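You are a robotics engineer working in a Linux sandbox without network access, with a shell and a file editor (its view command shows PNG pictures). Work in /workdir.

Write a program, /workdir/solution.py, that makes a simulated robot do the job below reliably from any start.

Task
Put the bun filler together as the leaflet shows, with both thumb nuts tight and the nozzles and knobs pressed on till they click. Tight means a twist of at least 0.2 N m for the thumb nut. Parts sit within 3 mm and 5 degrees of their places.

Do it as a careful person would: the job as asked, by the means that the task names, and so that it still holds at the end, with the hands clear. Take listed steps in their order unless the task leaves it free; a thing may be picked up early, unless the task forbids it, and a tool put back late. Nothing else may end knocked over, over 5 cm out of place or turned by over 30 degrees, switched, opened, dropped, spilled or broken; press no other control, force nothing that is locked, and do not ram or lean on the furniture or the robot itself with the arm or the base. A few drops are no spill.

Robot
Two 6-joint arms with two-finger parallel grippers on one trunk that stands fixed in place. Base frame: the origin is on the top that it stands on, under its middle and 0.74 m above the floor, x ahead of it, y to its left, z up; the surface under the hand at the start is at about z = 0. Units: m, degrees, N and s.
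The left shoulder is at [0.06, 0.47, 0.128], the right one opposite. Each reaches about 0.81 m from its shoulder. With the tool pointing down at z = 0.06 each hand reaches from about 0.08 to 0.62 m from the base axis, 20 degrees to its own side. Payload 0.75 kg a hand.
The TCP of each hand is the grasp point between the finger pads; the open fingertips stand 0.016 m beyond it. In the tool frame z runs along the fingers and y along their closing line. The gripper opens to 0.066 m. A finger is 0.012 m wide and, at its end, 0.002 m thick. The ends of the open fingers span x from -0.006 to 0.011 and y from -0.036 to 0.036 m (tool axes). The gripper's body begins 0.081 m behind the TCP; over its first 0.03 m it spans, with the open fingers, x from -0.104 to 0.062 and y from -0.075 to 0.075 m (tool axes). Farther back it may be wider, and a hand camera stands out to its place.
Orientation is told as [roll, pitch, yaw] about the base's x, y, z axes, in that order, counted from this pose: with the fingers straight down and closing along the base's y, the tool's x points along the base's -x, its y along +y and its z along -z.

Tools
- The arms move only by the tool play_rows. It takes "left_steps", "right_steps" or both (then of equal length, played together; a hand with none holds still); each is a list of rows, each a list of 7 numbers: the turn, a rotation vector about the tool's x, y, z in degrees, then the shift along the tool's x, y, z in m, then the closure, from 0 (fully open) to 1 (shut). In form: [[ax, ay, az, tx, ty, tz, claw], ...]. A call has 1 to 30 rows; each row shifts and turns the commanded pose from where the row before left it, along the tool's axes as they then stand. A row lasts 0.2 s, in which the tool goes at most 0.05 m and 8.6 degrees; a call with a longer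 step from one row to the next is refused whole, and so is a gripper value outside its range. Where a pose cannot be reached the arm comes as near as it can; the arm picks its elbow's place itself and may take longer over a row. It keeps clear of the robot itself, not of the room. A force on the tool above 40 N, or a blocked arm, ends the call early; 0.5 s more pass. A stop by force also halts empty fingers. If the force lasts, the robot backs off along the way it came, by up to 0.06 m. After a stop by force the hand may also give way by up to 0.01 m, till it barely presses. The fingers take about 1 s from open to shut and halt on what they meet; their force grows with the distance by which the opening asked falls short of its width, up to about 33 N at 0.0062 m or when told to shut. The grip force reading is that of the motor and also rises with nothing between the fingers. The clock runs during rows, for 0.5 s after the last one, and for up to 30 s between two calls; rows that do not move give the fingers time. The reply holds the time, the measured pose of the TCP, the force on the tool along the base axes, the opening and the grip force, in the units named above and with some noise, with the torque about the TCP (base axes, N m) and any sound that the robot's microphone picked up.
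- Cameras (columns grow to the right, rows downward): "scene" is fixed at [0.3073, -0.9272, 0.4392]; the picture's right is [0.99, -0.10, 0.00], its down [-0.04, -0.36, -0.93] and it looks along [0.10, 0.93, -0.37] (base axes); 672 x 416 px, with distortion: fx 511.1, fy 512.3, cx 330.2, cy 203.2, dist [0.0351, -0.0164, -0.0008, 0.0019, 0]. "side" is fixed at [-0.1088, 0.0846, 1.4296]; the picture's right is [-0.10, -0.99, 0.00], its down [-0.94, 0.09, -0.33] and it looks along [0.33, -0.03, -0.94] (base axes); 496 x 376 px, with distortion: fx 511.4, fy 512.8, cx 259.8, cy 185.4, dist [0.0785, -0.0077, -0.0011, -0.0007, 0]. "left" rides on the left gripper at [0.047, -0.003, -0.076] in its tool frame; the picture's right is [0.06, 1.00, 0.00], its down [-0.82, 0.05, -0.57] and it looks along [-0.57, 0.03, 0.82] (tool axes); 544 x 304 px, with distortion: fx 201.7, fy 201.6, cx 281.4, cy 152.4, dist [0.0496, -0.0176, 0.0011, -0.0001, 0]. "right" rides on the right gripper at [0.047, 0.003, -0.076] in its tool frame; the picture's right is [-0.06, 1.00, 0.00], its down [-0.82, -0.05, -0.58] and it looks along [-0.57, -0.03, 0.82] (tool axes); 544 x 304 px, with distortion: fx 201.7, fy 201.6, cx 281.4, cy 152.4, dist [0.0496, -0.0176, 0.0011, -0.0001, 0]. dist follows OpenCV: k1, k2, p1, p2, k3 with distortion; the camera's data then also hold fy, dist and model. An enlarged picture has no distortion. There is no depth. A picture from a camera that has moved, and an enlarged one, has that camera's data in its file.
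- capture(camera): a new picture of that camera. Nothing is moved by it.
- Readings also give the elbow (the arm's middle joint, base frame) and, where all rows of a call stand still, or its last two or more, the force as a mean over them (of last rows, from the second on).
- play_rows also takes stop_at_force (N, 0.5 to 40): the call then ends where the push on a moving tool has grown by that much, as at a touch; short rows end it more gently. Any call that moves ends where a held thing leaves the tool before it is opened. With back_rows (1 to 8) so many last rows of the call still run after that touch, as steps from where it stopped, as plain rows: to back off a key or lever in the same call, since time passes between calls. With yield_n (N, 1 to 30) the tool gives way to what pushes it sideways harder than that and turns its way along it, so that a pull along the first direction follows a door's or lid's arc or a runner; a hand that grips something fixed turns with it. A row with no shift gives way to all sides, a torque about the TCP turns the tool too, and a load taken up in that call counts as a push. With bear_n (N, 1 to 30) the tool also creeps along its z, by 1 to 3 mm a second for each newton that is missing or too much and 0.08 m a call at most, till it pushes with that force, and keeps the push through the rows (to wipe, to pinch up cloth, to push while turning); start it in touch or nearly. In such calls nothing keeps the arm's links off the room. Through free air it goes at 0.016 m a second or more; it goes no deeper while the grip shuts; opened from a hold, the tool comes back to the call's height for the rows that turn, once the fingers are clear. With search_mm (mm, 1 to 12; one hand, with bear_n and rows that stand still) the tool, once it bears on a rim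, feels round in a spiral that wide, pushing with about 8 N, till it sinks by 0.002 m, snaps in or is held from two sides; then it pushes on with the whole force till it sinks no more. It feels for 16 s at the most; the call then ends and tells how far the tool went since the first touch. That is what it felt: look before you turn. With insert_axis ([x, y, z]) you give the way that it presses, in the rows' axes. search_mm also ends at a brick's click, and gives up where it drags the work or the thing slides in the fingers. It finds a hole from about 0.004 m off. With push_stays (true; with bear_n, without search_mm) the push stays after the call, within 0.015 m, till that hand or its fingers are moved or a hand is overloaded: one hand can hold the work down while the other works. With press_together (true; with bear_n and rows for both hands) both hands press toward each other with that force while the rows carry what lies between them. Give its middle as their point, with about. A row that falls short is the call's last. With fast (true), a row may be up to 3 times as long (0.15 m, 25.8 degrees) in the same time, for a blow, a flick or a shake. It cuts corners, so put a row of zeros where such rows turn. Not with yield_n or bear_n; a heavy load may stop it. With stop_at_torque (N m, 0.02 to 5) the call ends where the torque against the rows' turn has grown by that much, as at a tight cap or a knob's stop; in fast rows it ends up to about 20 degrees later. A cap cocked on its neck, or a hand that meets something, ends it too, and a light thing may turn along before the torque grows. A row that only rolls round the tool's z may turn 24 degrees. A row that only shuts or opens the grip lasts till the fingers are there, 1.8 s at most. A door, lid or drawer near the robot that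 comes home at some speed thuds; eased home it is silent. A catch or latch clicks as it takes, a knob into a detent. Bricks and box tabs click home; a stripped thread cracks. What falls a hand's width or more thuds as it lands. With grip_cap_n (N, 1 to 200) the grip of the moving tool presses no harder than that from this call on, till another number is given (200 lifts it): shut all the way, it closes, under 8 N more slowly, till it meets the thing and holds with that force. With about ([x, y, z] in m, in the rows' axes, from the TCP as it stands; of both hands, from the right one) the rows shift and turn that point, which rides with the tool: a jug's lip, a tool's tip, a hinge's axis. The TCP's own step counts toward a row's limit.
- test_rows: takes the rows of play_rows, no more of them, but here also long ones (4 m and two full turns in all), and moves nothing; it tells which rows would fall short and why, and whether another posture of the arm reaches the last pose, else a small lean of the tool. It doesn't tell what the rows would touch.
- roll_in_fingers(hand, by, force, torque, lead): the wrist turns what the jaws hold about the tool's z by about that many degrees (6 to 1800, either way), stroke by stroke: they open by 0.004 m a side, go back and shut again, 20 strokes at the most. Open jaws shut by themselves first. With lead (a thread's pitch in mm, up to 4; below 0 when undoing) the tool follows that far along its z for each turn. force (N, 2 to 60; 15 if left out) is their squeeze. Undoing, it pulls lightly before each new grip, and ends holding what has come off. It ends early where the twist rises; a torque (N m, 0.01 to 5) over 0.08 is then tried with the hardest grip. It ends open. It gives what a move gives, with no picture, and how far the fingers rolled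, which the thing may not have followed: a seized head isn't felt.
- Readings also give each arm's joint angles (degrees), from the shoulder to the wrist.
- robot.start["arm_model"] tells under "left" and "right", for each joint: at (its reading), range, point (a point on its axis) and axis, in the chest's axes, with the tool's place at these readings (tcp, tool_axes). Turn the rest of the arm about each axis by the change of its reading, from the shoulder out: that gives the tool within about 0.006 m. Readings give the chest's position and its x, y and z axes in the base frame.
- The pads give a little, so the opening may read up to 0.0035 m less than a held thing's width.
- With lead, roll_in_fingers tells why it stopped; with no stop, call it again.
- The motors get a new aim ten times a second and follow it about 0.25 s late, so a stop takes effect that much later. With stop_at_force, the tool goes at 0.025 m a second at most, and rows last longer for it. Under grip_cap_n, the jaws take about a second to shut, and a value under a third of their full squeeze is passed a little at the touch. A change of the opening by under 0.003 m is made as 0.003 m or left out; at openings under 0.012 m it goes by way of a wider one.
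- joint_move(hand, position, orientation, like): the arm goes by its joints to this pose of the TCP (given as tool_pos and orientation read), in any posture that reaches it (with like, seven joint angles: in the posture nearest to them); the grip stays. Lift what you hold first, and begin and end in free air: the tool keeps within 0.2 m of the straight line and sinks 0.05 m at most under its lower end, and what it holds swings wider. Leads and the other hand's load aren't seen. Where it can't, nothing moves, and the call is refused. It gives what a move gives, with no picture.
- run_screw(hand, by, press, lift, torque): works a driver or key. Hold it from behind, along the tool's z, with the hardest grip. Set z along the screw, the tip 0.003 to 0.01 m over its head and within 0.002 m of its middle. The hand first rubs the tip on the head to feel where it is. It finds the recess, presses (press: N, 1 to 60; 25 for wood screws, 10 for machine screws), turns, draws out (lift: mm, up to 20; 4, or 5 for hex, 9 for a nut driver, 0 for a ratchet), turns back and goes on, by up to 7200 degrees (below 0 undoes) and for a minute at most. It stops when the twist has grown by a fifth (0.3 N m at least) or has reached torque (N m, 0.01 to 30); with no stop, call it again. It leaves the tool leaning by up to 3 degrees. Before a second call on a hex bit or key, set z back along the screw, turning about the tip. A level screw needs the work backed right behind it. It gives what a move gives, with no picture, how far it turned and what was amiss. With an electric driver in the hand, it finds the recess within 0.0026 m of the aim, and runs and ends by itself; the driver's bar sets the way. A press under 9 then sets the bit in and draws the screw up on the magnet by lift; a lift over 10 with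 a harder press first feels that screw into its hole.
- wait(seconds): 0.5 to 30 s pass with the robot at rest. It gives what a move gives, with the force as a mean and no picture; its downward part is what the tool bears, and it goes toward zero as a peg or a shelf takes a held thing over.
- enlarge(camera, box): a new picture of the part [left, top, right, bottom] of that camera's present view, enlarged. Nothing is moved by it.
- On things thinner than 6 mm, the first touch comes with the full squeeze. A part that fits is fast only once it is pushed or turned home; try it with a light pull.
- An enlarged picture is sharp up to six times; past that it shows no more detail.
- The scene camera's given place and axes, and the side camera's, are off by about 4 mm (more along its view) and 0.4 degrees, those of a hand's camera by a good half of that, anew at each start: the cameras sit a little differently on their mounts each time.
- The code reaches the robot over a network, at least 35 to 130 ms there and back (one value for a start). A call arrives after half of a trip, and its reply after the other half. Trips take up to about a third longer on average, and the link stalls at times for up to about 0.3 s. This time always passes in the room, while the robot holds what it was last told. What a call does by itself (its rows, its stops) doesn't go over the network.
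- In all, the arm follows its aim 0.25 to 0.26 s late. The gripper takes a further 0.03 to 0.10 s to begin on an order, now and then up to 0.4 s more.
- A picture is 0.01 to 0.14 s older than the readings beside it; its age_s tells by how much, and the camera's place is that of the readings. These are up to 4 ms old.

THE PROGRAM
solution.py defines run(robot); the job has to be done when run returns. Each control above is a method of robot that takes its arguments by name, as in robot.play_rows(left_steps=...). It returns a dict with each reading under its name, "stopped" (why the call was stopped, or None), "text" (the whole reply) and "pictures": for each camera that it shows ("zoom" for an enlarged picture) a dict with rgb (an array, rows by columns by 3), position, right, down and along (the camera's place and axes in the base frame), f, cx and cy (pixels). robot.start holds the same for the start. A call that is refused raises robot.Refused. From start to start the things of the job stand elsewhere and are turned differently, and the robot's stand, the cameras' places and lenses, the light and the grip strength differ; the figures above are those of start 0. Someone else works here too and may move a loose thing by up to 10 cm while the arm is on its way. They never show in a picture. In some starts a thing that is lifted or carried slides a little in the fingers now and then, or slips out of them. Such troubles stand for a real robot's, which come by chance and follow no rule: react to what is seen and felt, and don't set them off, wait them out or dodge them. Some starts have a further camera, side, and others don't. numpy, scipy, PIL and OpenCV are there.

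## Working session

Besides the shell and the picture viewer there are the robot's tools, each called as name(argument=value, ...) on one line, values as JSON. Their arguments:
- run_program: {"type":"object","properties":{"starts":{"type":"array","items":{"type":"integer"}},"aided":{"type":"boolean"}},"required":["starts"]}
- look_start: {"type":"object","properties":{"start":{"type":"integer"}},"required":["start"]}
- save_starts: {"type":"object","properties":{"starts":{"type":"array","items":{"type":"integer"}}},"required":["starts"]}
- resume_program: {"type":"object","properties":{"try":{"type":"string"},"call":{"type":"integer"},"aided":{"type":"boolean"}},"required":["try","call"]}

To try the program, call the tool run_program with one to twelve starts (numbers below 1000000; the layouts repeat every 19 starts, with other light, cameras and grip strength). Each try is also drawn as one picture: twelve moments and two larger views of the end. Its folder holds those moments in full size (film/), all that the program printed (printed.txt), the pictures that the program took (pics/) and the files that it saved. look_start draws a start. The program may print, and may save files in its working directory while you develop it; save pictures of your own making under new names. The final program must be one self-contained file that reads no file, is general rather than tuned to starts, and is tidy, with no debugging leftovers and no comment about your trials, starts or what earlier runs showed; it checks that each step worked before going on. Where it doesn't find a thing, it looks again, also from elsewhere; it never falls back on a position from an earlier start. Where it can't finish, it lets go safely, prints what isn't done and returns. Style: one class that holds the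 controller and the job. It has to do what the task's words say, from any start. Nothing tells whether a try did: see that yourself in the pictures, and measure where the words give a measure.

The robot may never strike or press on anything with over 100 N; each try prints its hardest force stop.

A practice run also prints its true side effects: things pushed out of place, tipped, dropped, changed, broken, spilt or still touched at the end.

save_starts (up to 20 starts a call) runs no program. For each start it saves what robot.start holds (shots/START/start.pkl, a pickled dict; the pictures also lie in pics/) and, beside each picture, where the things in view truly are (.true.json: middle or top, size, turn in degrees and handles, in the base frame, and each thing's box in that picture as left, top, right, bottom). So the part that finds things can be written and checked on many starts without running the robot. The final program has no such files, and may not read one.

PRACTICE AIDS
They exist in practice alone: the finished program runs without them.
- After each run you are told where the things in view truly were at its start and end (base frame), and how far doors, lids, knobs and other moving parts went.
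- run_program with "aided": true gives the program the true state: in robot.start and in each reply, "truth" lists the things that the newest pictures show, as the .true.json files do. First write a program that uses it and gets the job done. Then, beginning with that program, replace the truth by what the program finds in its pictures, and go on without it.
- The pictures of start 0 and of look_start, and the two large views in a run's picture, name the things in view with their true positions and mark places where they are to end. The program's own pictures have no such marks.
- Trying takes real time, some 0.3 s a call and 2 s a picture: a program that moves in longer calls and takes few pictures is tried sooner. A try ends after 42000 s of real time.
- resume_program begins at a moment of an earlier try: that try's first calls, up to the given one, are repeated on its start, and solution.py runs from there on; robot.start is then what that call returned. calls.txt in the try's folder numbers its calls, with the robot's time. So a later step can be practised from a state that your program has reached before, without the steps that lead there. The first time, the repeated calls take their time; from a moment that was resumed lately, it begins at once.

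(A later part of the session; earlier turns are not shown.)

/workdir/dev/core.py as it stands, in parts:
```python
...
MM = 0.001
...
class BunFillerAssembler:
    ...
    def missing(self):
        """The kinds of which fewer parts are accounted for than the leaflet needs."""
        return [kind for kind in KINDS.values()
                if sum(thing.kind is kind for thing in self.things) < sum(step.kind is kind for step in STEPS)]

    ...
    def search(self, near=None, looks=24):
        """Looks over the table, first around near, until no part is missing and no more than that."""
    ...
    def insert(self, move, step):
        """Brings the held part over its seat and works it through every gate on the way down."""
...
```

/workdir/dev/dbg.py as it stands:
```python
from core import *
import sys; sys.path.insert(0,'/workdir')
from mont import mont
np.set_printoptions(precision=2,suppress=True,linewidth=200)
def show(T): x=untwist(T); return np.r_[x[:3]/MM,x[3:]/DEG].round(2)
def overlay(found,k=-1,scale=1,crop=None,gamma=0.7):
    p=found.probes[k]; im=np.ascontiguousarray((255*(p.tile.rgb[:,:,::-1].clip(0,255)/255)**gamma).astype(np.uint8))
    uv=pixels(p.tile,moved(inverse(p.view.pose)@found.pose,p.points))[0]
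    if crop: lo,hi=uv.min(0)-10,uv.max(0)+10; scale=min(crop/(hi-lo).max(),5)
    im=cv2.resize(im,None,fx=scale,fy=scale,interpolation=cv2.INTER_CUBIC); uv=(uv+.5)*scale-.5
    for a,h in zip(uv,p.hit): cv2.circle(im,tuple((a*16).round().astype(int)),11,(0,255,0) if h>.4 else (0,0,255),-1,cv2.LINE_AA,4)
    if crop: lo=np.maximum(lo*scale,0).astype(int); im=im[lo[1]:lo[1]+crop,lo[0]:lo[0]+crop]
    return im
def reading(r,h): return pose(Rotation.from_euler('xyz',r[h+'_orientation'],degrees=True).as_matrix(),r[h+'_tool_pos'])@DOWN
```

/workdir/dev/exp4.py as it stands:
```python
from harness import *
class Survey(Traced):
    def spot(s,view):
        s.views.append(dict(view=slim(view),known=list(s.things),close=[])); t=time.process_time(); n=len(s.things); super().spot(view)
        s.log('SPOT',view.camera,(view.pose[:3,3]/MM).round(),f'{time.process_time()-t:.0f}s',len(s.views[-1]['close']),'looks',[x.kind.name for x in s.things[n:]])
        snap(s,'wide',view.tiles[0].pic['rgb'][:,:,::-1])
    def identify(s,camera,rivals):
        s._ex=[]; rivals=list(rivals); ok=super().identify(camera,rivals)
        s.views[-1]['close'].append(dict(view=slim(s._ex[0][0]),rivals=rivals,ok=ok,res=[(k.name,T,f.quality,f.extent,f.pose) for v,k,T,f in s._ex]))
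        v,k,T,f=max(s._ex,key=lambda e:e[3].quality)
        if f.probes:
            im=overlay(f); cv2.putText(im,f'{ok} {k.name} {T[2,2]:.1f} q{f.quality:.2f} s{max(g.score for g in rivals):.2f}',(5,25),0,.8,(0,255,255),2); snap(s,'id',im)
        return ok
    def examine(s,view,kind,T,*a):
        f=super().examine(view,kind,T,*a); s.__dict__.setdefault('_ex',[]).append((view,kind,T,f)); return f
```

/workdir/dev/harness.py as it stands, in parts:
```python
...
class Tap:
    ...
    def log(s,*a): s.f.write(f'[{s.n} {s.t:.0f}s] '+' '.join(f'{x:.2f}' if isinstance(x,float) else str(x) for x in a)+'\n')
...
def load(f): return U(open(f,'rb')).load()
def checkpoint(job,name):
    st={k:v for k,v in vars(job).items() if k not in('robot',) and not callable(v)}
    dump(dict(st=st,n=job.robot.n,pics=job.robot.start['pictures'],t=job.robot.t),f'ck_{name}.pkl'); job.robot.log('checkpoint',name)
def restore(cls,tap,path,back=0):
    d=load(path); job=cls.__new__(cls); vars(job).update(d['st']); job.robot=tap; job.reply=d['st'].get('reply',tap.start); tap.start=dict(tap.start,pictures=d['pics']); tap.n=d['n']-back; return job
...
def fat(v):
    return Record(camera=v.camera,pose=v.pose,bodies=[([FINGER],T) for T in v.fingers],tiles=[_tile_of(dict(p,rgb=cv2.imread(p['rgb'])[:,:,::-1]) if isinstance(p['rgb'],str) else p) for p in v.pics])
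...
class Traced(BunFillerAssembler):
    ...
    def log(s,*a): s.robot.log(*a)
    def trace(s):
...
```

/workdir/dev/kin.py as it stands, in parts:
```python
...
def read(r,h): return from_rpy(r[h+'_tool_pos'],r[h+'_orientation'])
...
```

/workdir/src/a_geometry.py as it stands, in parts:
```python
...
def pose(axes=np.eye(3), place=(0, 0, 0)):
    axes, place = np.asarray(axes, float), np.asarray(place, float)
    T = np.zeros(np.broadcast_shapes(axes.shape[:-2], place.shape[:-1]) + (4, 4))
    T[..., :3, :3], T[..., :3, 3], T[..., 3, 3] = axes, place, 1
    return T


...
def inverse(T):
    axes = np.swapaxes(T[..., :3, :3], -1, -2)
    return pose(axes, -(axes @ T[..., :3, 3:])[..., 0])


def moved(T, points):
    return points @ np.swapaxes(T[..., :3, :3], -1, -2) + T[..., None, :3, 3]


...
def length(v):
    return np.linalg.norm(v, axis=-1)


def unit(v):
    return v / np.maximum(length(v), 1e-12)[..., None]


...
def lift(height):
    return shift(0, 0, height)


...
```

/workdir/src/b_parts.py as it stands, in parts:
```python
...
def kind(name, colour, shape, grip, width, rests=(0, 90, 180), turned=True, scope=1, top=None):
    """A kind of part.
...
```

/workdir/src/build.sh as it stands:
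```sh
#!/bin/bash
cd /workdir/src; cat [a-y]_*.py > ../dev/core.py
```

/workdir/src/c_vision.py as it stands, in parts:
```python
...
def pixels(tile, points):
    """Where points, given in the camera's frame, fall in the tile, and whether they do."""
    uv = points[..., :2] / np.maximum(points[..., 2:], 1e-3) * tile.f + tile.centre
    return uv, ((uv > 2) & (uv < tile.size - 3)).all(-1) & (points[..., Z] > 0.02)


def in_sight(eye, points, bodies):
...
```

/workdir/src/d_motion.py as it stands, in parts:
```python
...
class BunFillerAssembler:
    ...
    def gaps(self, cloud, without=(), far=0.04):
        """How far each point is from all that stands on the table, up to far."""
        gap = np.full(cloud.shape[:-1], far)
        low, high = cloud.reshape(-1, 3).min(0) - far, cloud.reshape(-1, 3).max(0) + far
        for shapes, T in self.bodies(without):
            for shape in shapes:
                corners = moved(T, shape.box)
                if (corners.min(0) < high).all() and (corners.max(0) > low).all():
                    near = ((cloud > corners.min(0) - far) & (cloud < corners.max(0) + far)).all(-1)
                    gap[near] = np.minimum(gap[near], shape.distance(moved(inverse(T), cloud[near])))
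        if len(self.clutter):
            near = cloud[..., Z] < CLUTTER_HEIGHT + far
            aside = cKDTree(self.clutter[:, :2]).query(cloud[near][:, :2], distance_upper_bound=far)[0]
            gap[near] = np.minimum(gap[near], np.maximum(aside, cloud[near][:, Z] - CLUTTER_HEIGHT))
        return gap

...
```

```bash
cd /workdir && python - <<'E'
import re
p='src/d_motion.py'; s=open(p).read()
s=s.replace("""        low, high = cloud.reshape(-1, 3).min(0) - far, cloud.reshape(-1, 3).max(0) + far
""","""        flat = cloud.reshape(-1, 3)
        low, high = flat.min(0, initial=np.inf) - far, flat.max(0, initial=-np.inf) + far
""")
open(p,'w').write(s)
E
bash src/build.sh; cat dev/exp2.py | head -40; cat > solution.py <<'E'
import sys; sys.path.insert(0,'/workdir/dev')
from exp4 import *
def run(robot):
    tap=Tap(robot); s=restore(Survey,tap,'/workdir/runs/027_start0/ck_survey.pkl'); s.trace(); s.views=[]
    try:
        s.search(looks=10); s.log('missing',[k.name for k in s.missing()])
    except Exception: tap.log(traceback.format_exc())
    for t in s.things: s.log(t.kind.name,((t.pose@lift(t.kind.height/2))[:3,3]/MM).round(),t.pose[:3,2].round(2))
    s._ex=None; checkpoint(s,'survey')
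E
tail -3 runs/027_start0/calls.txt
```

```text
from harness import *
class Exp(Traced):
    def add(s,name,x,y,yaw=0,stance=0):
        k=KINDS[name]; s.things.append(Record(kind=k,pose=shift(x+.003,y+.002,0)@spin(Z,yaw*DEG)@(shift(-.034,0,0) if stance else np.eye(4))@k.stances[stance],state='loose'))
    def seed(s):
        for a in s.arms.values(): a.drift=np.zeros(3)
        for a in (('inlet valve',.282,.111),('inlet valve',.323,-.285),('outlet valve',.475,-.188),('outlet valve',.444,-.332),('barrel',.193,.233),('barrel',.245,.395),('piston',.638,-.284),('piston',.156,-.262),('rod guide',.47,-.263),('rod guide',.513,-.074),('clamp plate',.17,.075,67),('push bar',.381,.266,-153),('lid',.585,.338),('thumb nut',.34,-.228),('nozzle',.169,-.168,114,1)): s.add(*a)
    def do(s,i):
        step=STEPS[i]; s.log('STEP',i,step.kind.name)
        while True:
            m=min((m for t in s.things if t.kind is step.kind and t.state=='loose' for m in [s.plan(t,step)] if m),key=lambda m:m.cost)
            s.pick(m)
            if m.place is None: break
            s.put_down(m)
        seat=s.insert(m,step)
        if step.finish=='set':
            s.sink(m.hand,seat,m.put,-3*MM); s.release(m.hand,'seated',step.seat)
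            snap(s,'done',s.look(m.hand,moved(seat,step.kind.shapes[0].box*1.5),False).tiles[0].pic['rgb'][:,:,::-1])
        return m,seat
    def main(s):
        s.seed()
        for i in range(7): s.do(i); checkpoint(s,i)
67 107.7 s play_rows
68 107.7 s enlarge
69 107.8 s enlarge
```

resume_program(try="027_start0", call=69, aided=true)

```text
start 0: the program ran to its end; ended at 233 s after 105 calls; force stops 0; side effects: none; picture: runs/028_start0/film.png
truly, at the start (base frame, m): filler base middle [0.404, 0.005, 0.076], turned -90.0 degrees; inlet valve middle [0.282, 0.111, 0.011], turned -2.0 degrees; outlet valve middle [0.475, -0.188, 0.011], turned 172.0 degrees; pump barrel middle [0.193, 0.233, 0.035], turned -137.0 degrees; piston middle [0.638, -0.284, 0.044], turned 81.0 degrees; rod guide middle [0.47, -0.263, 0.008], turned 119.0 degrees; inlet valve middle [0.323, -0.285, 0.011], turned 68.0 degrees; outlet valve middle [0.444, -0.332, 0.011], turned -169.0 degrees; pump barrel middle [0.245, 0.395, 0.035], turned -36.0 degrees; piston middle [0.156, -0.262, 0.044], turned -156.0 degrees; rod guide middle [0.513, -0.074, 0.008], turned -97.0 degrees; clamp plate middle [0.17, 0.075, 0.005], turned 67.0 degrees; push bar middle [0.381, 0.266, 0.007], turned -153.0 degrees; hopper lid middle [0.585, 0.338, 0.018], turned 109.0 degrees; thumb nut middle [0.34, -0.228, 0.011], turned 26.0 degrees; nozzle middle [0.169, -0.168, 0.018], turned 114.0 degrees
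truly, at the end (base frame, m): filler base middle [0.404, 0.005, 0.076], turned -90.0 degrees; inlet valve middle [0.282, 0.111, 0.011], turned -2.0 degrees; outlet valve middle [0.475, -0.188, 0.011], turned 172.0 degrees; pump barrel middle [0.193, 0.233, 0.035], turned -137.0 degrees; piston middle [0.638, -0.284, 0.044], turned 81.0 degrees; rod guide middle [0.47, -0.263, 0.008], turned 119.0 degrees; inlet valve middle [0.323, -0.285, 0.011], turned 68.0 degrees; outlet valve middle [0.444, -0.332, 0.011], turned -169.0 degrees; pump barrel middle [0.245, 0.395, 0.035], turned -36.0 degrees; piston middle [0.156, -0.262, 0.044], turned -156.0 degrees; rod guide middle [0.513, -0.074, 0.008], turned -97.0 degrees; clamp plate middle [0.17, 0.075, 0.005], turned 67.0 degrees; push bar middle [0.381, 0.266, 0.007], turned -153.0 degrees; hopper lid middle [0.585, 0.338, 0.018], turned 109.0 degrees; thumb nut middle [0.34, -0.228, 0.011], turned 26.0 degrees; nozzle middle [0.169, -0.168, 0.018], turned 114.0 degrees
```

```bash
cd /workdir && ./lg 028 | head -60; ls runs/028_start0/dbg | wc -l; python mont.py v/w.jpg 3 0.55 runs/028_start0/dbg/*_wide.jpg; python mont.py v/i.jpg 6 0.33 runs/028_start0/dbg/*_id.jpg; cat mont.py
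```

```text
[102 113s] SPOT right [254. -573. 325.] 23s 30 looks ['knob', 'inlet valve', 'outlet valve', 'thumb nut', 'thumb nut', 'nozzle', 'piston', 'nozzle']
[128 143s] SPOT right [499. -313. 339.] 20s 23 looks ['rod guide', 'knob', 'rod guide', 'outlet valve', 'piston']
[149 172s] SPOT left [155. 20. 336.] 16s 17 looks ['inlet valve', 'push bar']
[159 193s] SPOT left [199. 303. 338.] 8s 7 looks ['lid', 'barrel', 'barrel']
[162 207s] SPOT left [609. 454. 334.] 0s 0 looks []
[166 219s] SPOT right [632. -481. 336.] 0s 0 looks []
[170 228s] SPOT left [529. 440. 257.] 0s 0 looks []
[174 232s] SPOT left [210. 491. 339.] 0s 1 looks ['clamp plate']
[174 232s] missing []
[174 232s] knob [236. -259. 8.] [0. 0. -1.]
[174 232s] inlet valve [328. -282. 11.] [0. 0. 1.]
[174 232s] outlet valve [481. -185. 12.] [0. 0. 1.]
[174 232s] thumb nut [107. -229. 11.] [0. 0. 1.]
[174 232s] thumb nut [345. -225. 11.] [0. 0. 1.]
[174 232s] nozzle [174. -163. 16.] [-0.41 0.91 0.]
[174 232s] piston [161. -257. 42.] [0. 0. 1.]
[174 232s] nozzle [263. -162. 15.] [-0.01 -1. 0.]
[174 232s] rod guide [473. -262. 8.] [0. 0. 1.]
[174 232s] knob [387. -403. 10.] [0. 0. 1.]
[174 232s] rod guide [517. -72. 7.] [0. 0. 1.]
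[174 232s] outlet valve [479. -187. 11.] [0. 0. 1.]
[174 232s] piston [643. -283. 45.] [0. 0. 1.]
[174 232s] inlet valve [287. 111. 11.] [0. 0. 1.]
[174 232s] push bar [387. 268. 6.] [0. 0. 1.]
[174 232s] lid [590. 336. 19.] [0. 0. 1.]
[174 232s] barrel [196. 231. 33.] [0. 0. 1.]
[174 232s] barrel [248. 394. 33.] [0. 0. 1.]
[174 232s] clamp plate [172. 74. 6.] [0. 0. 1.]
[174 232s] checkpoint survey
86
import sys, cv2, numpy as np
def mont(files, out, cols=2, scale=1.0):
    ims=[cv2.imread(f) if isinstance(f,str) else f for f in files]
    ims=[cv2.resize(i,None,fx=scale,fy=scale,interpolation=cv2.INTER_CUBIC if scale>1 else cv2.INTER_AREA) for i in ims]
    h=max(i.shape[0] for i in ims); w=max(i.shape[1] for i in ims)
    rows=(len(ims)+cols-1)//cols
    M=np.zeros((rows*h,cols*w,3),np.uint8)
    for k,i in enumerate(ims):
        M[(k//cols)*h:(k//cols)*h+i.shape[0],(k%cols)*w:(k%cols)*w+i.shape[1]]=i
    cv2.imwrite(out,M)
if __name__=='__main__':
    mont(sys.argv[4:],sys.argv[1],int(sys.argv[2]),float(sys.argv[3]))
```

View /workdir/v/w.jpg

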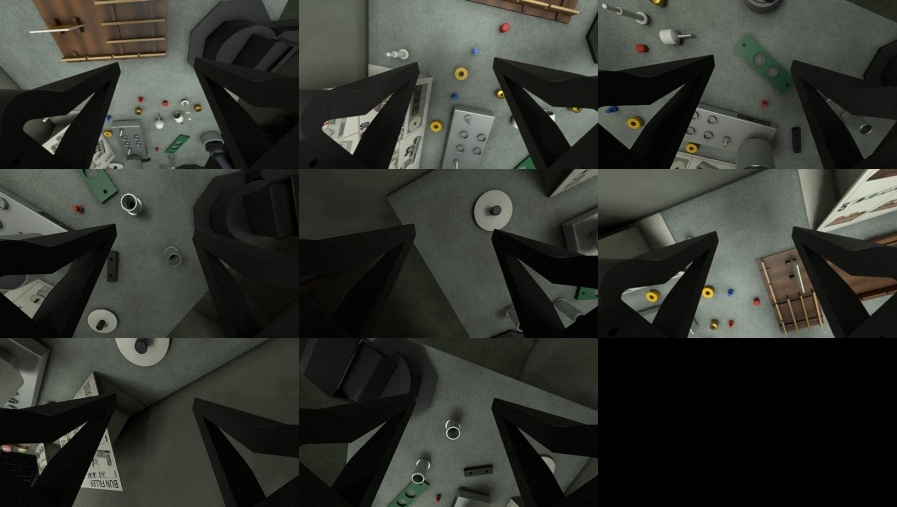

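View /workdir/v/i.jpg

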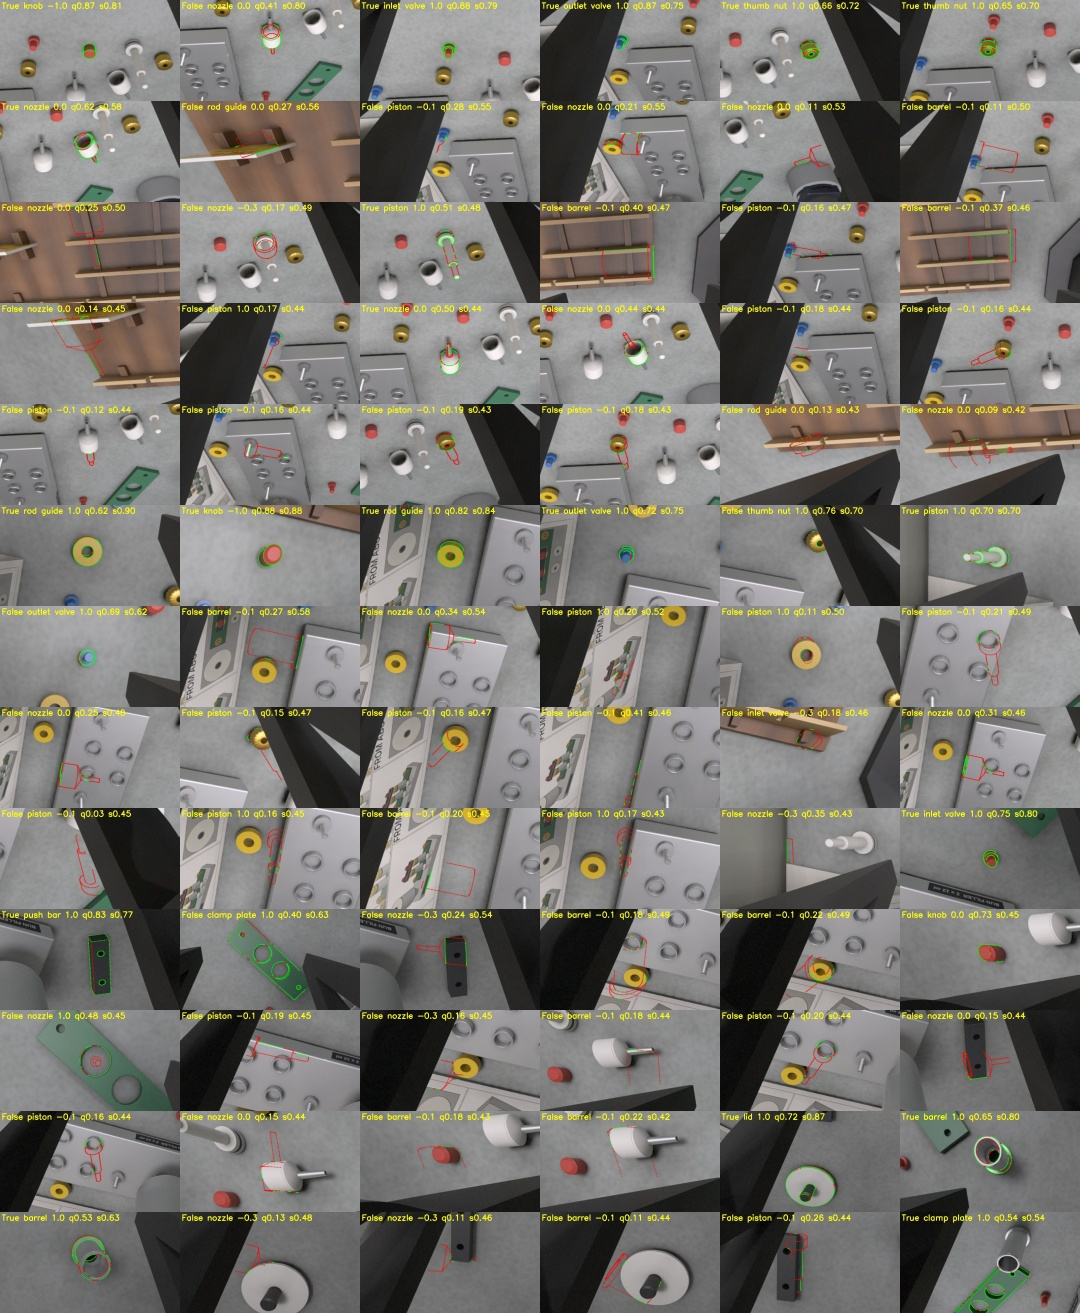

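```bash
cd /workdir && ls shots/0 shots/0/pics; ls shots/*/pics/*side.png | wc -l; python mont.py v/s.jpg 4 0.7 $(ls shots/*/pics/*side.png | sort -V | head -12); ls shots/*/pics/*side.png | sort -V | head -12 | cut -d/ -f2 | tr '\n' ' '
```

```text
shots/0:
pics
start.pkl

shots/0/pics:
000_left.json
000_left.png
000_left.true.json
000_right.json
000_right.png
000_right.true.json
000_scene.json
000_scene.png
000_scene.true.json
000_side.json
000_side.png
000_side.true.json
19
0 1 2 3 4 5 6 7 8 9 10 11 
```

View /workdir/v/s.jpg

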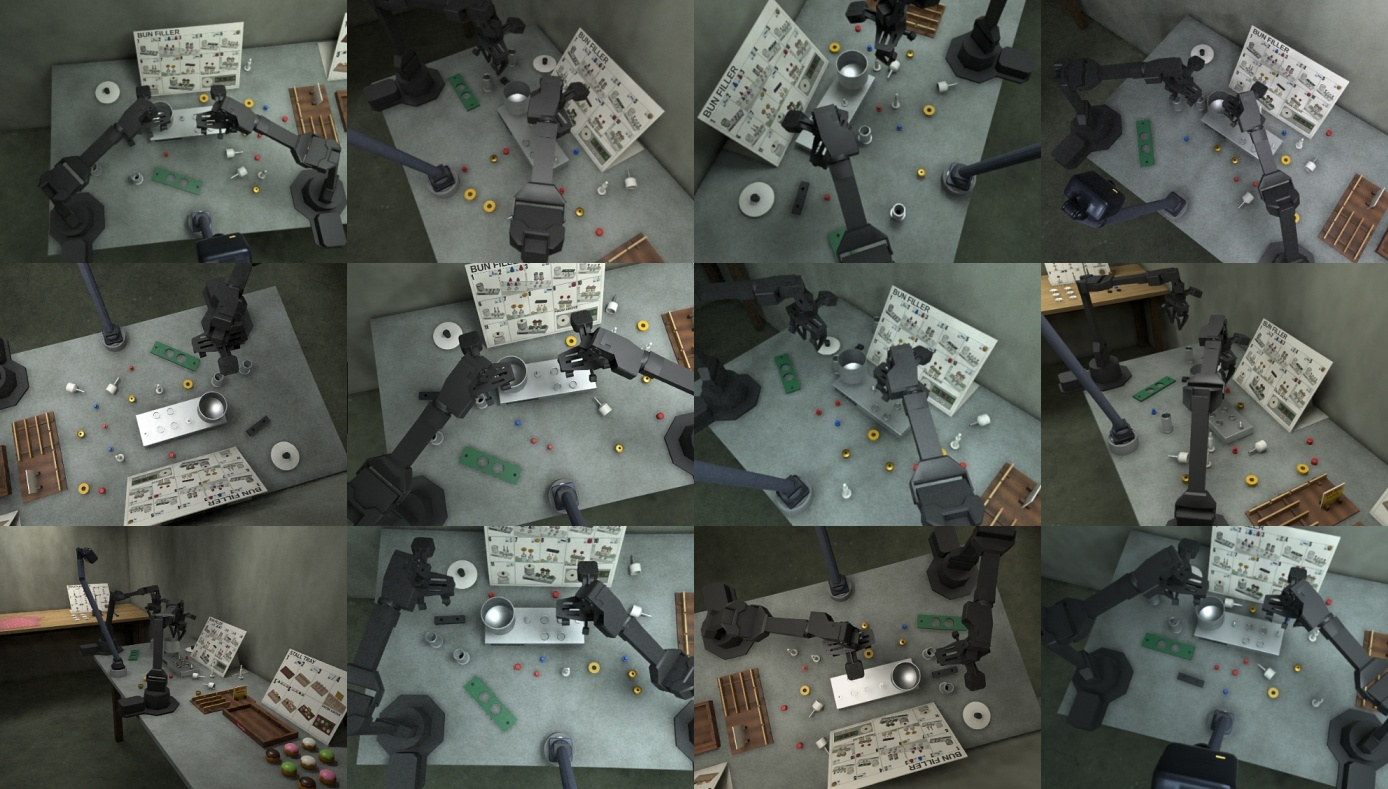

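```bash
cd /workdir; for r in 021 022 023 024 025 026; do echo == $r; ./lg $r | grep -E "turn|more|strokes|STOP|TEXT|bear" | cut -c1-200 | tail -22; done | head -120
```

```text
== 021
[278 360s] bear 5 [-0.8 -0. -1.5] [0.2 0.6 0.] [-3.9, -4.9, 10.5] 0.00
[279 362s] bear 10 [-0.7 -0.2 -2.9] [0.3 0.8 0.] [-6.0, -8.1, 12.6] 0.00
[280 364s] bear 15 [-0.6 -0.6 -3.] [0.5 0.7 -0.] [1.1, 2.5, 22.9] 0.00
[281 366s] bear 20 [-0.7 -0.8 -3.] [0.5 0.6 -0.] [5.5, 8.3, 29.3] 0.00
[282 368s] bear 26 [-0.6 -0.7 -3.] [0.3 0.7 -0.] [0.9, 1.5, 29.1] 0.00
[293 379s] bear 5 [0.1 -1.3 1.8] [0. 0.5 -0.] [-4.1, -5.2, 9.2] 0.00
[294 381s] bear 10 [0.2 -1.5 0.4] [-0.1 0.6 -0.] [2.7, 2.9, 16.7] 0.00
[295 383s] bear 15 [-0.1 -1.2 -0.7] [-0.2 0.7 -0.] [-5.4, -8.2, 16.1] 0.00
[296 385s] bear 20 [-0.1 -1.4 -0.7] [-0.2 0.9 0.] [7.8, 6.7, 30.4] 0.00
[297 387s] bear 26 [-0.1 -1.5 -0.7] [-0.1 0.7 0.2] [9.2, 8.6, 37.0] 0.00
[338 445s] bear 6 [-0.3 -0.2 0.6] [-0.2 1. 0.] [0.0, 1.4, 10.2] 35.50
[382 508s] bear 6 [0.1 0.7 0.2] [-0. 0.4 0.2] [7.6, 10.5, 19.2] 55.30
== 022
[441 612s] turn 6 True [0.2 2.2 9.2] F [-2.5, -6.1, 4.0] yaw -59.70 T [0.18, -0.26, 0.12] 26.00
[445 620s] turn 7 True [-1.7 -0.3 10.6] F [-5.1, -5.7, 3.3] yaw 20.20 T [0.22, -0.28, 0.07] 26.00
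[446 622s] turn 7 True [-0.9 1.1 10.2] F [-3.8, -5.9, 1.7] yaw -19.80 T [0.06, -0.26, 0.09] 26.00
[447 624s] turn 7 True [0.4 1.7 10.3] F [-1.5, -5.7, 6.4] yaw -60.00 T [0.17, -0.2, 0.09] 26.00
[451 633s] turn 8 True [-2.8 -0.7 12.] F [-0.2, -0.5, 3.0] yaw 20.40 T [0.1, -0.1, 0.07] 26.00
[452 635s] turn 8 True [-2.4 1.6 12.1] F [-0.7, -3.5, 1.9] yaw -19.70 T [0.12, -0.45, 0.1] 26.00
[453 637s] turn 8 True [0.1 3.2 11.7] F [2.9, -1.8, 9.1] yaw -60.00 T [0.03, -0.23, 0.1] 26.00
[458 645s] turn 9 True [-4. -0.7 14.] F [0.2, -1.6, 1.8] yaw 20.40 T [0.29, -0.15, 0.13] 26.00
[459 647s] turn 9 True [-3.1 2.4 13.8] F [3.7, 0.2, 3.6] yaw -19.80 T [0.32, -0.31, 0.12] 26.00
[460 649s] turn 9 True [-0.2 3.9 13.5] F [4.0, -0.4, 10.5] yaw -59.90 T [-0.01, -0.25, 0.1] 26.00
[464 657s] turn 10 True [-3.4 -6.7 16.] F [-5.5, -5.3, 5.8] yaw 20.20 T [-0.13, 0.09, 0.05] 0.00
[465 659s] turn 10 True [-5.2 -8. 16.2] F [-9.7, -7.2, 3.7] yaw -19.50 T [0.22, -0.13, 0.07] 0.00
[466 661s] turn 10 True [-8.6 -4.3 16.1] F [6.4, 8.9, 14.2] yaw -59.50 T [-0.15, 0.14, 0.05] 0.00
[470 670s] turn 11 True [-4.6 -7.3 16.] F [-7.4, -5.6, 2.3] yaw 20.20 T [0.07, -0.15, 0.04] 0.00
[471 672s] turn 11 True [-5.8 -8.4 16.1] F [-10.0, -7.2, 2.4] yaw -19.50 T [0.12, -0.14, 0.05] 0.00
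[472 674s] turn 11 True [-8.6 -7.5 16.] F [2.4, 7.1, 12.2] yaw -59.50 T [-0.17, 0.16, -0.02] 0.00
[476 682s] turn 12 True [-4.2 -6.9 16.1] F [-9.1, -8.0, 1.9] yaw 20.20 T [0.13, -0.2, 0.06] 0.00
[477 684s] turn 12 True [-5.8 -8.4 16.1] F [-7.3, -5.7, 1.4] yaw -19.60 T [0.03, -0.02, 0.07] 0.00
[478 686s] turn 12 True [-9.1 -7.8 16.] F [-1.6, 1.9, 5.7] yaw -59.60 T [-0.16, 0.13, 0.03] 0.00
[483 695s] turn 13 True [-5.7 -8.1 15.9] F [-9.4, -6.9, 1.1] yaw 20.10 T [0.13, -0.18, 0.03] 0.00
[484 697s] turn 13 True [-5.5 -8.6 15.9] F [-6.4, -5.6, 1.8] yaw -19.60 T [0.03, -0.03, 0.03] 0.00
[485 699s] turn 13 True [-7.5 -7.2 16.1] F [-8.7, -6.5, 1.7] yaw -59.70 T [0.01, -0.09, 0.03] 0.00
== 023
[4403 4837s] TEXT ['stops so far: 2, the hardest at 40 N']
[4404 4838s] TEXT ['stops so far: 2, the hardest at 40 N']
[4405 4841s] TEXT ['stops so far: 2, the hardest at 40 N']
[4406 4842s] TEXT ['stops so far: 2, the hardest at 40 N']
[4409 4845s] TEXT ['stops so far: 2, the hardest at 40 N']
[4410 4846s] TEXT ['stops so far: 2, the hardest at 40 N']
[4411 4847s] TEXT ['stops so far: 2, the hardest at 40 N']
[4412 4848s] TEXT ['stops so far: 2, the hardest at 40 N']
[4413 4852s] TEXT ['stops so far: 2, the hardest at 40 N']
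[4414 4853s] TEXT ['stops so far: 2, the hardest at 40 N']
[4415 4856s] TEXT ['stops so far: 2, the hardest at 40 N']
[4416 4857s] TEXT ['stops so far: 2, the hardest at 40 N']
[4417 4861s] TEXT ['stops so far: 2, the hardest at 40 N']
[4418 4862s] TEXT ['stops so far: 2, the hardest at 40 N']
[4418 4862s] bear 5 [0.9 1.1 7.5] [-0. -0.9 0.2] [6.6, 6.4, 19.8] 12.50
[4419 4864s] TEXT ['stops so far: 2, the hardest at 40 N']
[4419 4864s] bear 10 [1. 1.1 7.5] [-0. -0.9 0.1] [1.0, -0.6, 17.1] 12.50
[4420 4865s] TEXT ['stops so far: 2, the hardest at 40 N']
[4420 4865s] bear 15 [0.8 1. 7.4] [-0.2 -0.9 -0.3] [1.5, 1.3, 20.2] 12.50
[4421 4866s] TEXT ['stops so far: 2, the hardest at 40 N']
[4422 4868s] TEXT ['stops so far: 2, the hardest at 40 N']
[4423 4870s] TEXT ['stops so far: 2, the hardest at 40 N']
== 024
== 025
== 026
```

```bash
cd /workdir && ./lg 023 | grep -E "turn|more|strokes|STOP" | cut -c1-220 | head -60; for r in 024 025 026; do echo == $r; ./lg $r | cut -c1-160| tail -8; done; grep -A14 "stop_at_torque" runs/023_start0/texts.txt | grep -B3 -A12 -i "stopped" | head -40
```

```text
[406 537s] strokes -80.00 80.00
[407 540s] turn 0 80 [0.8 0.4 8.6] F [-1.3, -1.5, 12.3] yaw -79.40 T 0.09 26.00
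[423 594s] turn 4 720 [0.4 -3.5 6.2] F [5.0, 5.0, 3.4] yaw -79.60 T 0.03 26.50
[439 647s] turn 8 1360 [0.5 -3.4 2.5] F [2.7, 1.2, -0.9] yaw -79.90 T 0.09 26.50
[455 698s] turn 12 2000 [-0.6 -5.7 -0.4] F [-5.3, -2.4, 3.0] yaw -79.70 T -0.01 25.70
[463 722s] STOP stopped in row 12 (right hand): the force on the tool passed its limit at 40 N (the readings are from after the stop); the commanded pose is now the measured one
[463 722s] turn 14 2320 [8.1 0.2 -0.8] F [-2.7, -1.2, 0.3] yaw 0.40 T -0.02 25.50
[465 723s] more 1.5 [7.6 0.5 -1.2] F [20.3, 9.0, -3.2] yaw -1.80 T -0.05 25.30
[466 724s] more 3.0 [7.6 0.2 -1.] F [-0.6, -8.3, -5.0] yaw -3.20 T 0.02 25.30
[467 726s] more 4.5 [7.6 0.1 -0.9] F [-3.3, -11.8, -4.8] yaw -4.70 T 0.04 25.30
[468 727s] more 6.0 [7.5 -0.2 -0.9] F [-2.7, -11.0, -1.9] yaw -5.90 T -0.01 25.30
[469 728s] more 7.5 [7.5 -0.4 -0.9] F [-2.9, -10.9, -3.6] yaw -7.60 T 0.03 25.30
[470 729s] more 9.0 [7.6 -0.3 -0.6] F [-0.1, -8.8, -0.4] yaw -8.80 T 0.03 25.30
[471 730s] more 10.5 [7.6 -0.6 -0.6] F [-1.1, -9.8, -1.3] yaw -10.70 T 0.03 25.30
[472 731s] more 12.0 [7.5 -0.7 -0.6] F [-4.2, -12.1, -2.5] yaw -11.80 T 0.05 25.30
[473 733s] more 13.5 [7.5 -0.9 -0.6] F [4.0, -2.7, -0.2] yaw -13.30 T 0.06 25.30
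[474 734s] more 15.0 [7.3 -1.1 -0.7] F [3.3, -3.6, -0.1] yaw -14.60 T 0.06 25.30
[475 735s] more 16.5 [7.1 -1.6 -1.] F [8.7, -0.1, 5.4] yaw -16.20 T 0.03 25.30
[476 736s] more 18.0 [7. -1.8 -0.9] F [-1.3, -7.7, -0.2] yaw -17.40 T 0.13 25.30
[477 737s] more 19.5 [6.9 -1.9 -0.9] F [-4.1, -10.8, -2.7] yaw -18.70 T 0.13 25.30
[4024 4258s] STOP stopped in row 3 (left hand): the force on the tool passed its limit at 40 N (the readings are from after the stop); the commanded pose is now the measured one
[4044 4286s] strokes -16.00 24.00
[4045 4287s] turn 0 16 [-1.9 0.9 6.8] F [5.8, -6.1, 8.2] yaw -15.10 T 0.20 26.00
[4061 4314s] turn 4 176 [-0.9 0.4 6.8] F [3.7, -4.0, 12.2] yaw -15.50 T 0.05 26.20
[4077 4340s] turn 8 336 [-0.9 0.5 4.9] F [-7.1, 8.5, 1.6] yaw -15.50 T 0.05 26.50
[4093 4366s] turn 12 496 [-0.6 0.6 5.] F [-10.3, 13.1, -0.7] yaw -15.50 T 0.08 26.50
[4109 4391s] turn 16 656 [-0.8 0.5 5.4] F [-12.9, 16.8, 0.3] yaw -15.70 T 0.06 26.50
[4125 4416s] turn 20 816 [-1. 0.5 2.6] F [-1.5, 2.5, 4.9] yaw -15.40 T 0.04 26.20
[4141 4441s] turn 24 976 [-2.7 1. 2.6] F [-9.0, 12.6, 2.1] yaw -15.30 T 0.05 26.00
[4157 4467s] turn 28 1136 [-0.3 0.4 2.] F [-11.9, 15.0, -0.1] yaw -15.30 T 0.04 26.50
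[4173 4492s] turn 32 1296 [-0.3 0.3 1.8] F [-13.2, 15.9, 0.1] yaw -15.40 T 0.04 26.50
[4189 4518s] turn 36 1456 [-0.5 0.5 1.4] F [-13.9, 15.8, 0.3] yaw -15.50 T 0.04 26.50
[4205 4543s] turn 40 1616 [-0.2 0.1 -0.2] F [4.0, -3.7, 9.6] yaw -15.60 T 0.04 26.00
[4221 4568s] turn 44 1776 [-1.2 0.8 1.1] F [-0.7, 0.2, 8.0] yaw -15.90 T -0.01 26.00
[4237 4593s] turn 48 1936 [-0.8 0.7 0.4] F [-14.3, 16.9, 0.2] yaw -15.60 T 0.01 26.50
[4253 4619s] turn 52 2096 [-1.3 0.6 3.4] F [-8.2, 10.9, 2.6] yaw -15.60 T 0.02 26.50
[4269 4645s] STOP stopped in row 7 (left hand): the torque grew by the amount asked; the commanded pose is now the measured one
[4269 4645s] turn 56 2256 [1.4 0.3 4.3] F [-11.7, 15.1, -2.5] yaw -10.20 T -0.31 26.00
== 024
== 025
[22 98s] drive [6.7 -0.9 0.8]
[24 109s] drive [8.1 0.3 -1.]
[26 120s] drive [8.8 0.2 1.3]
[28 130s] drive [9.3 0.3 0.]
[32 142s] claw [10.2 0.5 2.3]
[36 154s] claw [11.9 0.9 1.2]
[40 166s] claw [13. 0.4 2.1]
[44 178s] claw [12.3 0.9 2.5]
== 026
[6 16s] big out [-34.44 63.81 -8.19] pred [-35.66 67.07 0.] cycle [8.52 4.56 0.79] pred [8.99 5.62 0.]
[8 21s] big out [-33.15 64.1 -8.04] pred [-35.66 67.07 0.] cycle [7.39 4.8 -2.61] pred [8.99 5.62 0.]
[10 30s] small out [-2.92 1.04 -2.96] pred [-5.58 3.22 0.] cycle [0.71 1.09 0.41] pred [0.39 0.81 0.]
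[12 39s] small out [-4.07 -0.11 -4.65] pred [-5.58 3.22 0.] cycle [0.49 0.21 -0.7] pred [0.39 0.81 0.]
[14 47s] small out [-4.65 0.19 -3.94] pred [-5.58 3.22 0.] cycle [0.3 1.51 -0.48] pred [0.39 0.81 0.]
[16 56s] small out [-4.16 -0.61 -3.75] pred [-5.58 3.22 0.] cycle [0.5 0.4 -0.2] pred [0.39 0.81 0.]
[18 60s] pitch out [97.58 -3. -13.09] pred [98.54 0. -13.85] cycle [4.71 -4.31 3.65] pred [1.21 0. 6.84]
[20 65s] pitch out [92.75 2.2 -9.04] pred [98.54 0. -13.85] cycle [2.35 0.13 7.76] pred [1.21 0. 6.84]
```

```bash
cd /workdir/dev && cat > t30.py <<'E'
from harness import *
d=load('/workdir/runs/028_start0/ck_survey.pkl'); st=d['st']
import os; os.chdir('/workdir/runs/028_start0')
for t in st['things']:
    k=t.kind; out=[]
    for V in st['views']:
        v=V.setdefault('fat',None) or fat(V['view']); V['fat']=v
        eye=v.pose[:3,3]; pts=moved(t.pose,k.skin); pts=pts[in_sight(eye,pts+.5*MM*unit(eye-pts),[*v.bodies,(k.shapes,t.pose)])]
        if length(eye-t.pose[:3,3])>.55 or len(pts)<10: continue
        hsv=cv2.cvtColor(v.tiles[0].rgb,cv2.COLOR_RGB2HSV); uv,ins=pixels(v.tiles[0],moved(inverse(v.pose),pts))
        if ins.sum()<10: continue
        uv=(uv[ins]+.5).astype(int); h=hsv[uv[:,1],uv[:,0]]
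        out.append(f'h{np.median(h[:,0]):.0f} s{np.percentile(h[:,1],25):.2f}/{np.median(h[:,1]):.2f} v{np.median(h[:,2])/np.percentile(hsv[...,2],70):.1f}')
    print(k.name,out)
print([ (V['fat'].tiles[0].pic['white'].round(2),V['fat'].tiles[0].rgb.shape) for V in st['views']])
E
python t30.py
```

```text
knob ['h2 s0.29/0.56 v1.3', 'h4 s0.38/0.67 v0.9']
inlet valve ['h2 s0.36/0.54 v1.2', 'h2 s0.32/0.57 v1.1']
outlet valve ['h221 s0.44/0.60 v0.8']
thumb nut ['h41 s0.35/0.59 v0.8', 'h42 s0.11/0.38 v0.7']
thumb nut ['h40 s0.33/0.57 v0.8', 'h40 s0.24/0.52 v0.7', 'h41 s0.41/0.58 v0.9']
nozzle ['h46 s0.03/0.04 v1.1', 'h92 s0.02/0.04 v0.8']
piston ['h36 s0.03/0.04 v1.2', 'h54 s0.02/0.05 v0.8']
nozzle ['h64 s0.03/0.04 v1.3', 'h60 s0.02/0.04 v0.7']
rod guide ['h39 s0.49/0.56 v1.3', 'h42 s0.61/0.76 v1.4']
knob ['h2 s0.46/0.56 v1.3', 'h2 s0.30/0.59 v1.2']
rod guide ['h43 s0.66/0.79 v1.4', 'h43 s0.54/0.79 v1.3']
outlet valve ['h221 s0.44/0.60 v0.8']
piston ['h26 s0.04/0.04 v1.3']
inlet valve ['h3 s0.53/0.68 v0.9', 'h2 s0.34/0.53 v1.0', 'h4 s0.14/0.53 v1.1']
push bar ['h190 s0.02/0.06 v0.2', 'h210 s0.02/0.05 v0.4', 'h213 s0.03/0.05 v0.6']
lid ['h82 s0.04/0.04 v1.7', 'h73 s0.04/0.04 v2.0', 'h52 s0.04/0.04 v2.2']
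barrel ['h224 s0.02/0.03 v0.8', 'h190 s0.02/0.03 v1.0']
barrel ['h220 s0.02/0.02 v0.9', 'h139 s0.01/0.02 v0.8', 'h199 s0.02/0.03 v0.9']
clamp plate ['h145 s0.25/0.30 v0.8', 'h145 s0.19/0.23 v1.1', 'h145 s0.13/0.30 v1.2']
[(array([0.98, 1.05, 0.97]), (307, 544, 3)), (array([0.98, 1.05, 0.97]), (307, 544, 3)), (array([0.99, 1.05, 0.95]), (307, 544, 3)), (array([0.99, 1.05, 0.95]), (307, 544, 3)), (array([0.99, 1.05, 0.95]), (307, 544, 3)), (array([0.98, 1.05, 0.97]), (307, 544, 3)), (array([0.99, 1.05, 0.95]), (307, 544, 3)), (array([0.99, 1.05, 0.95]), (307, 544, 3))]
```

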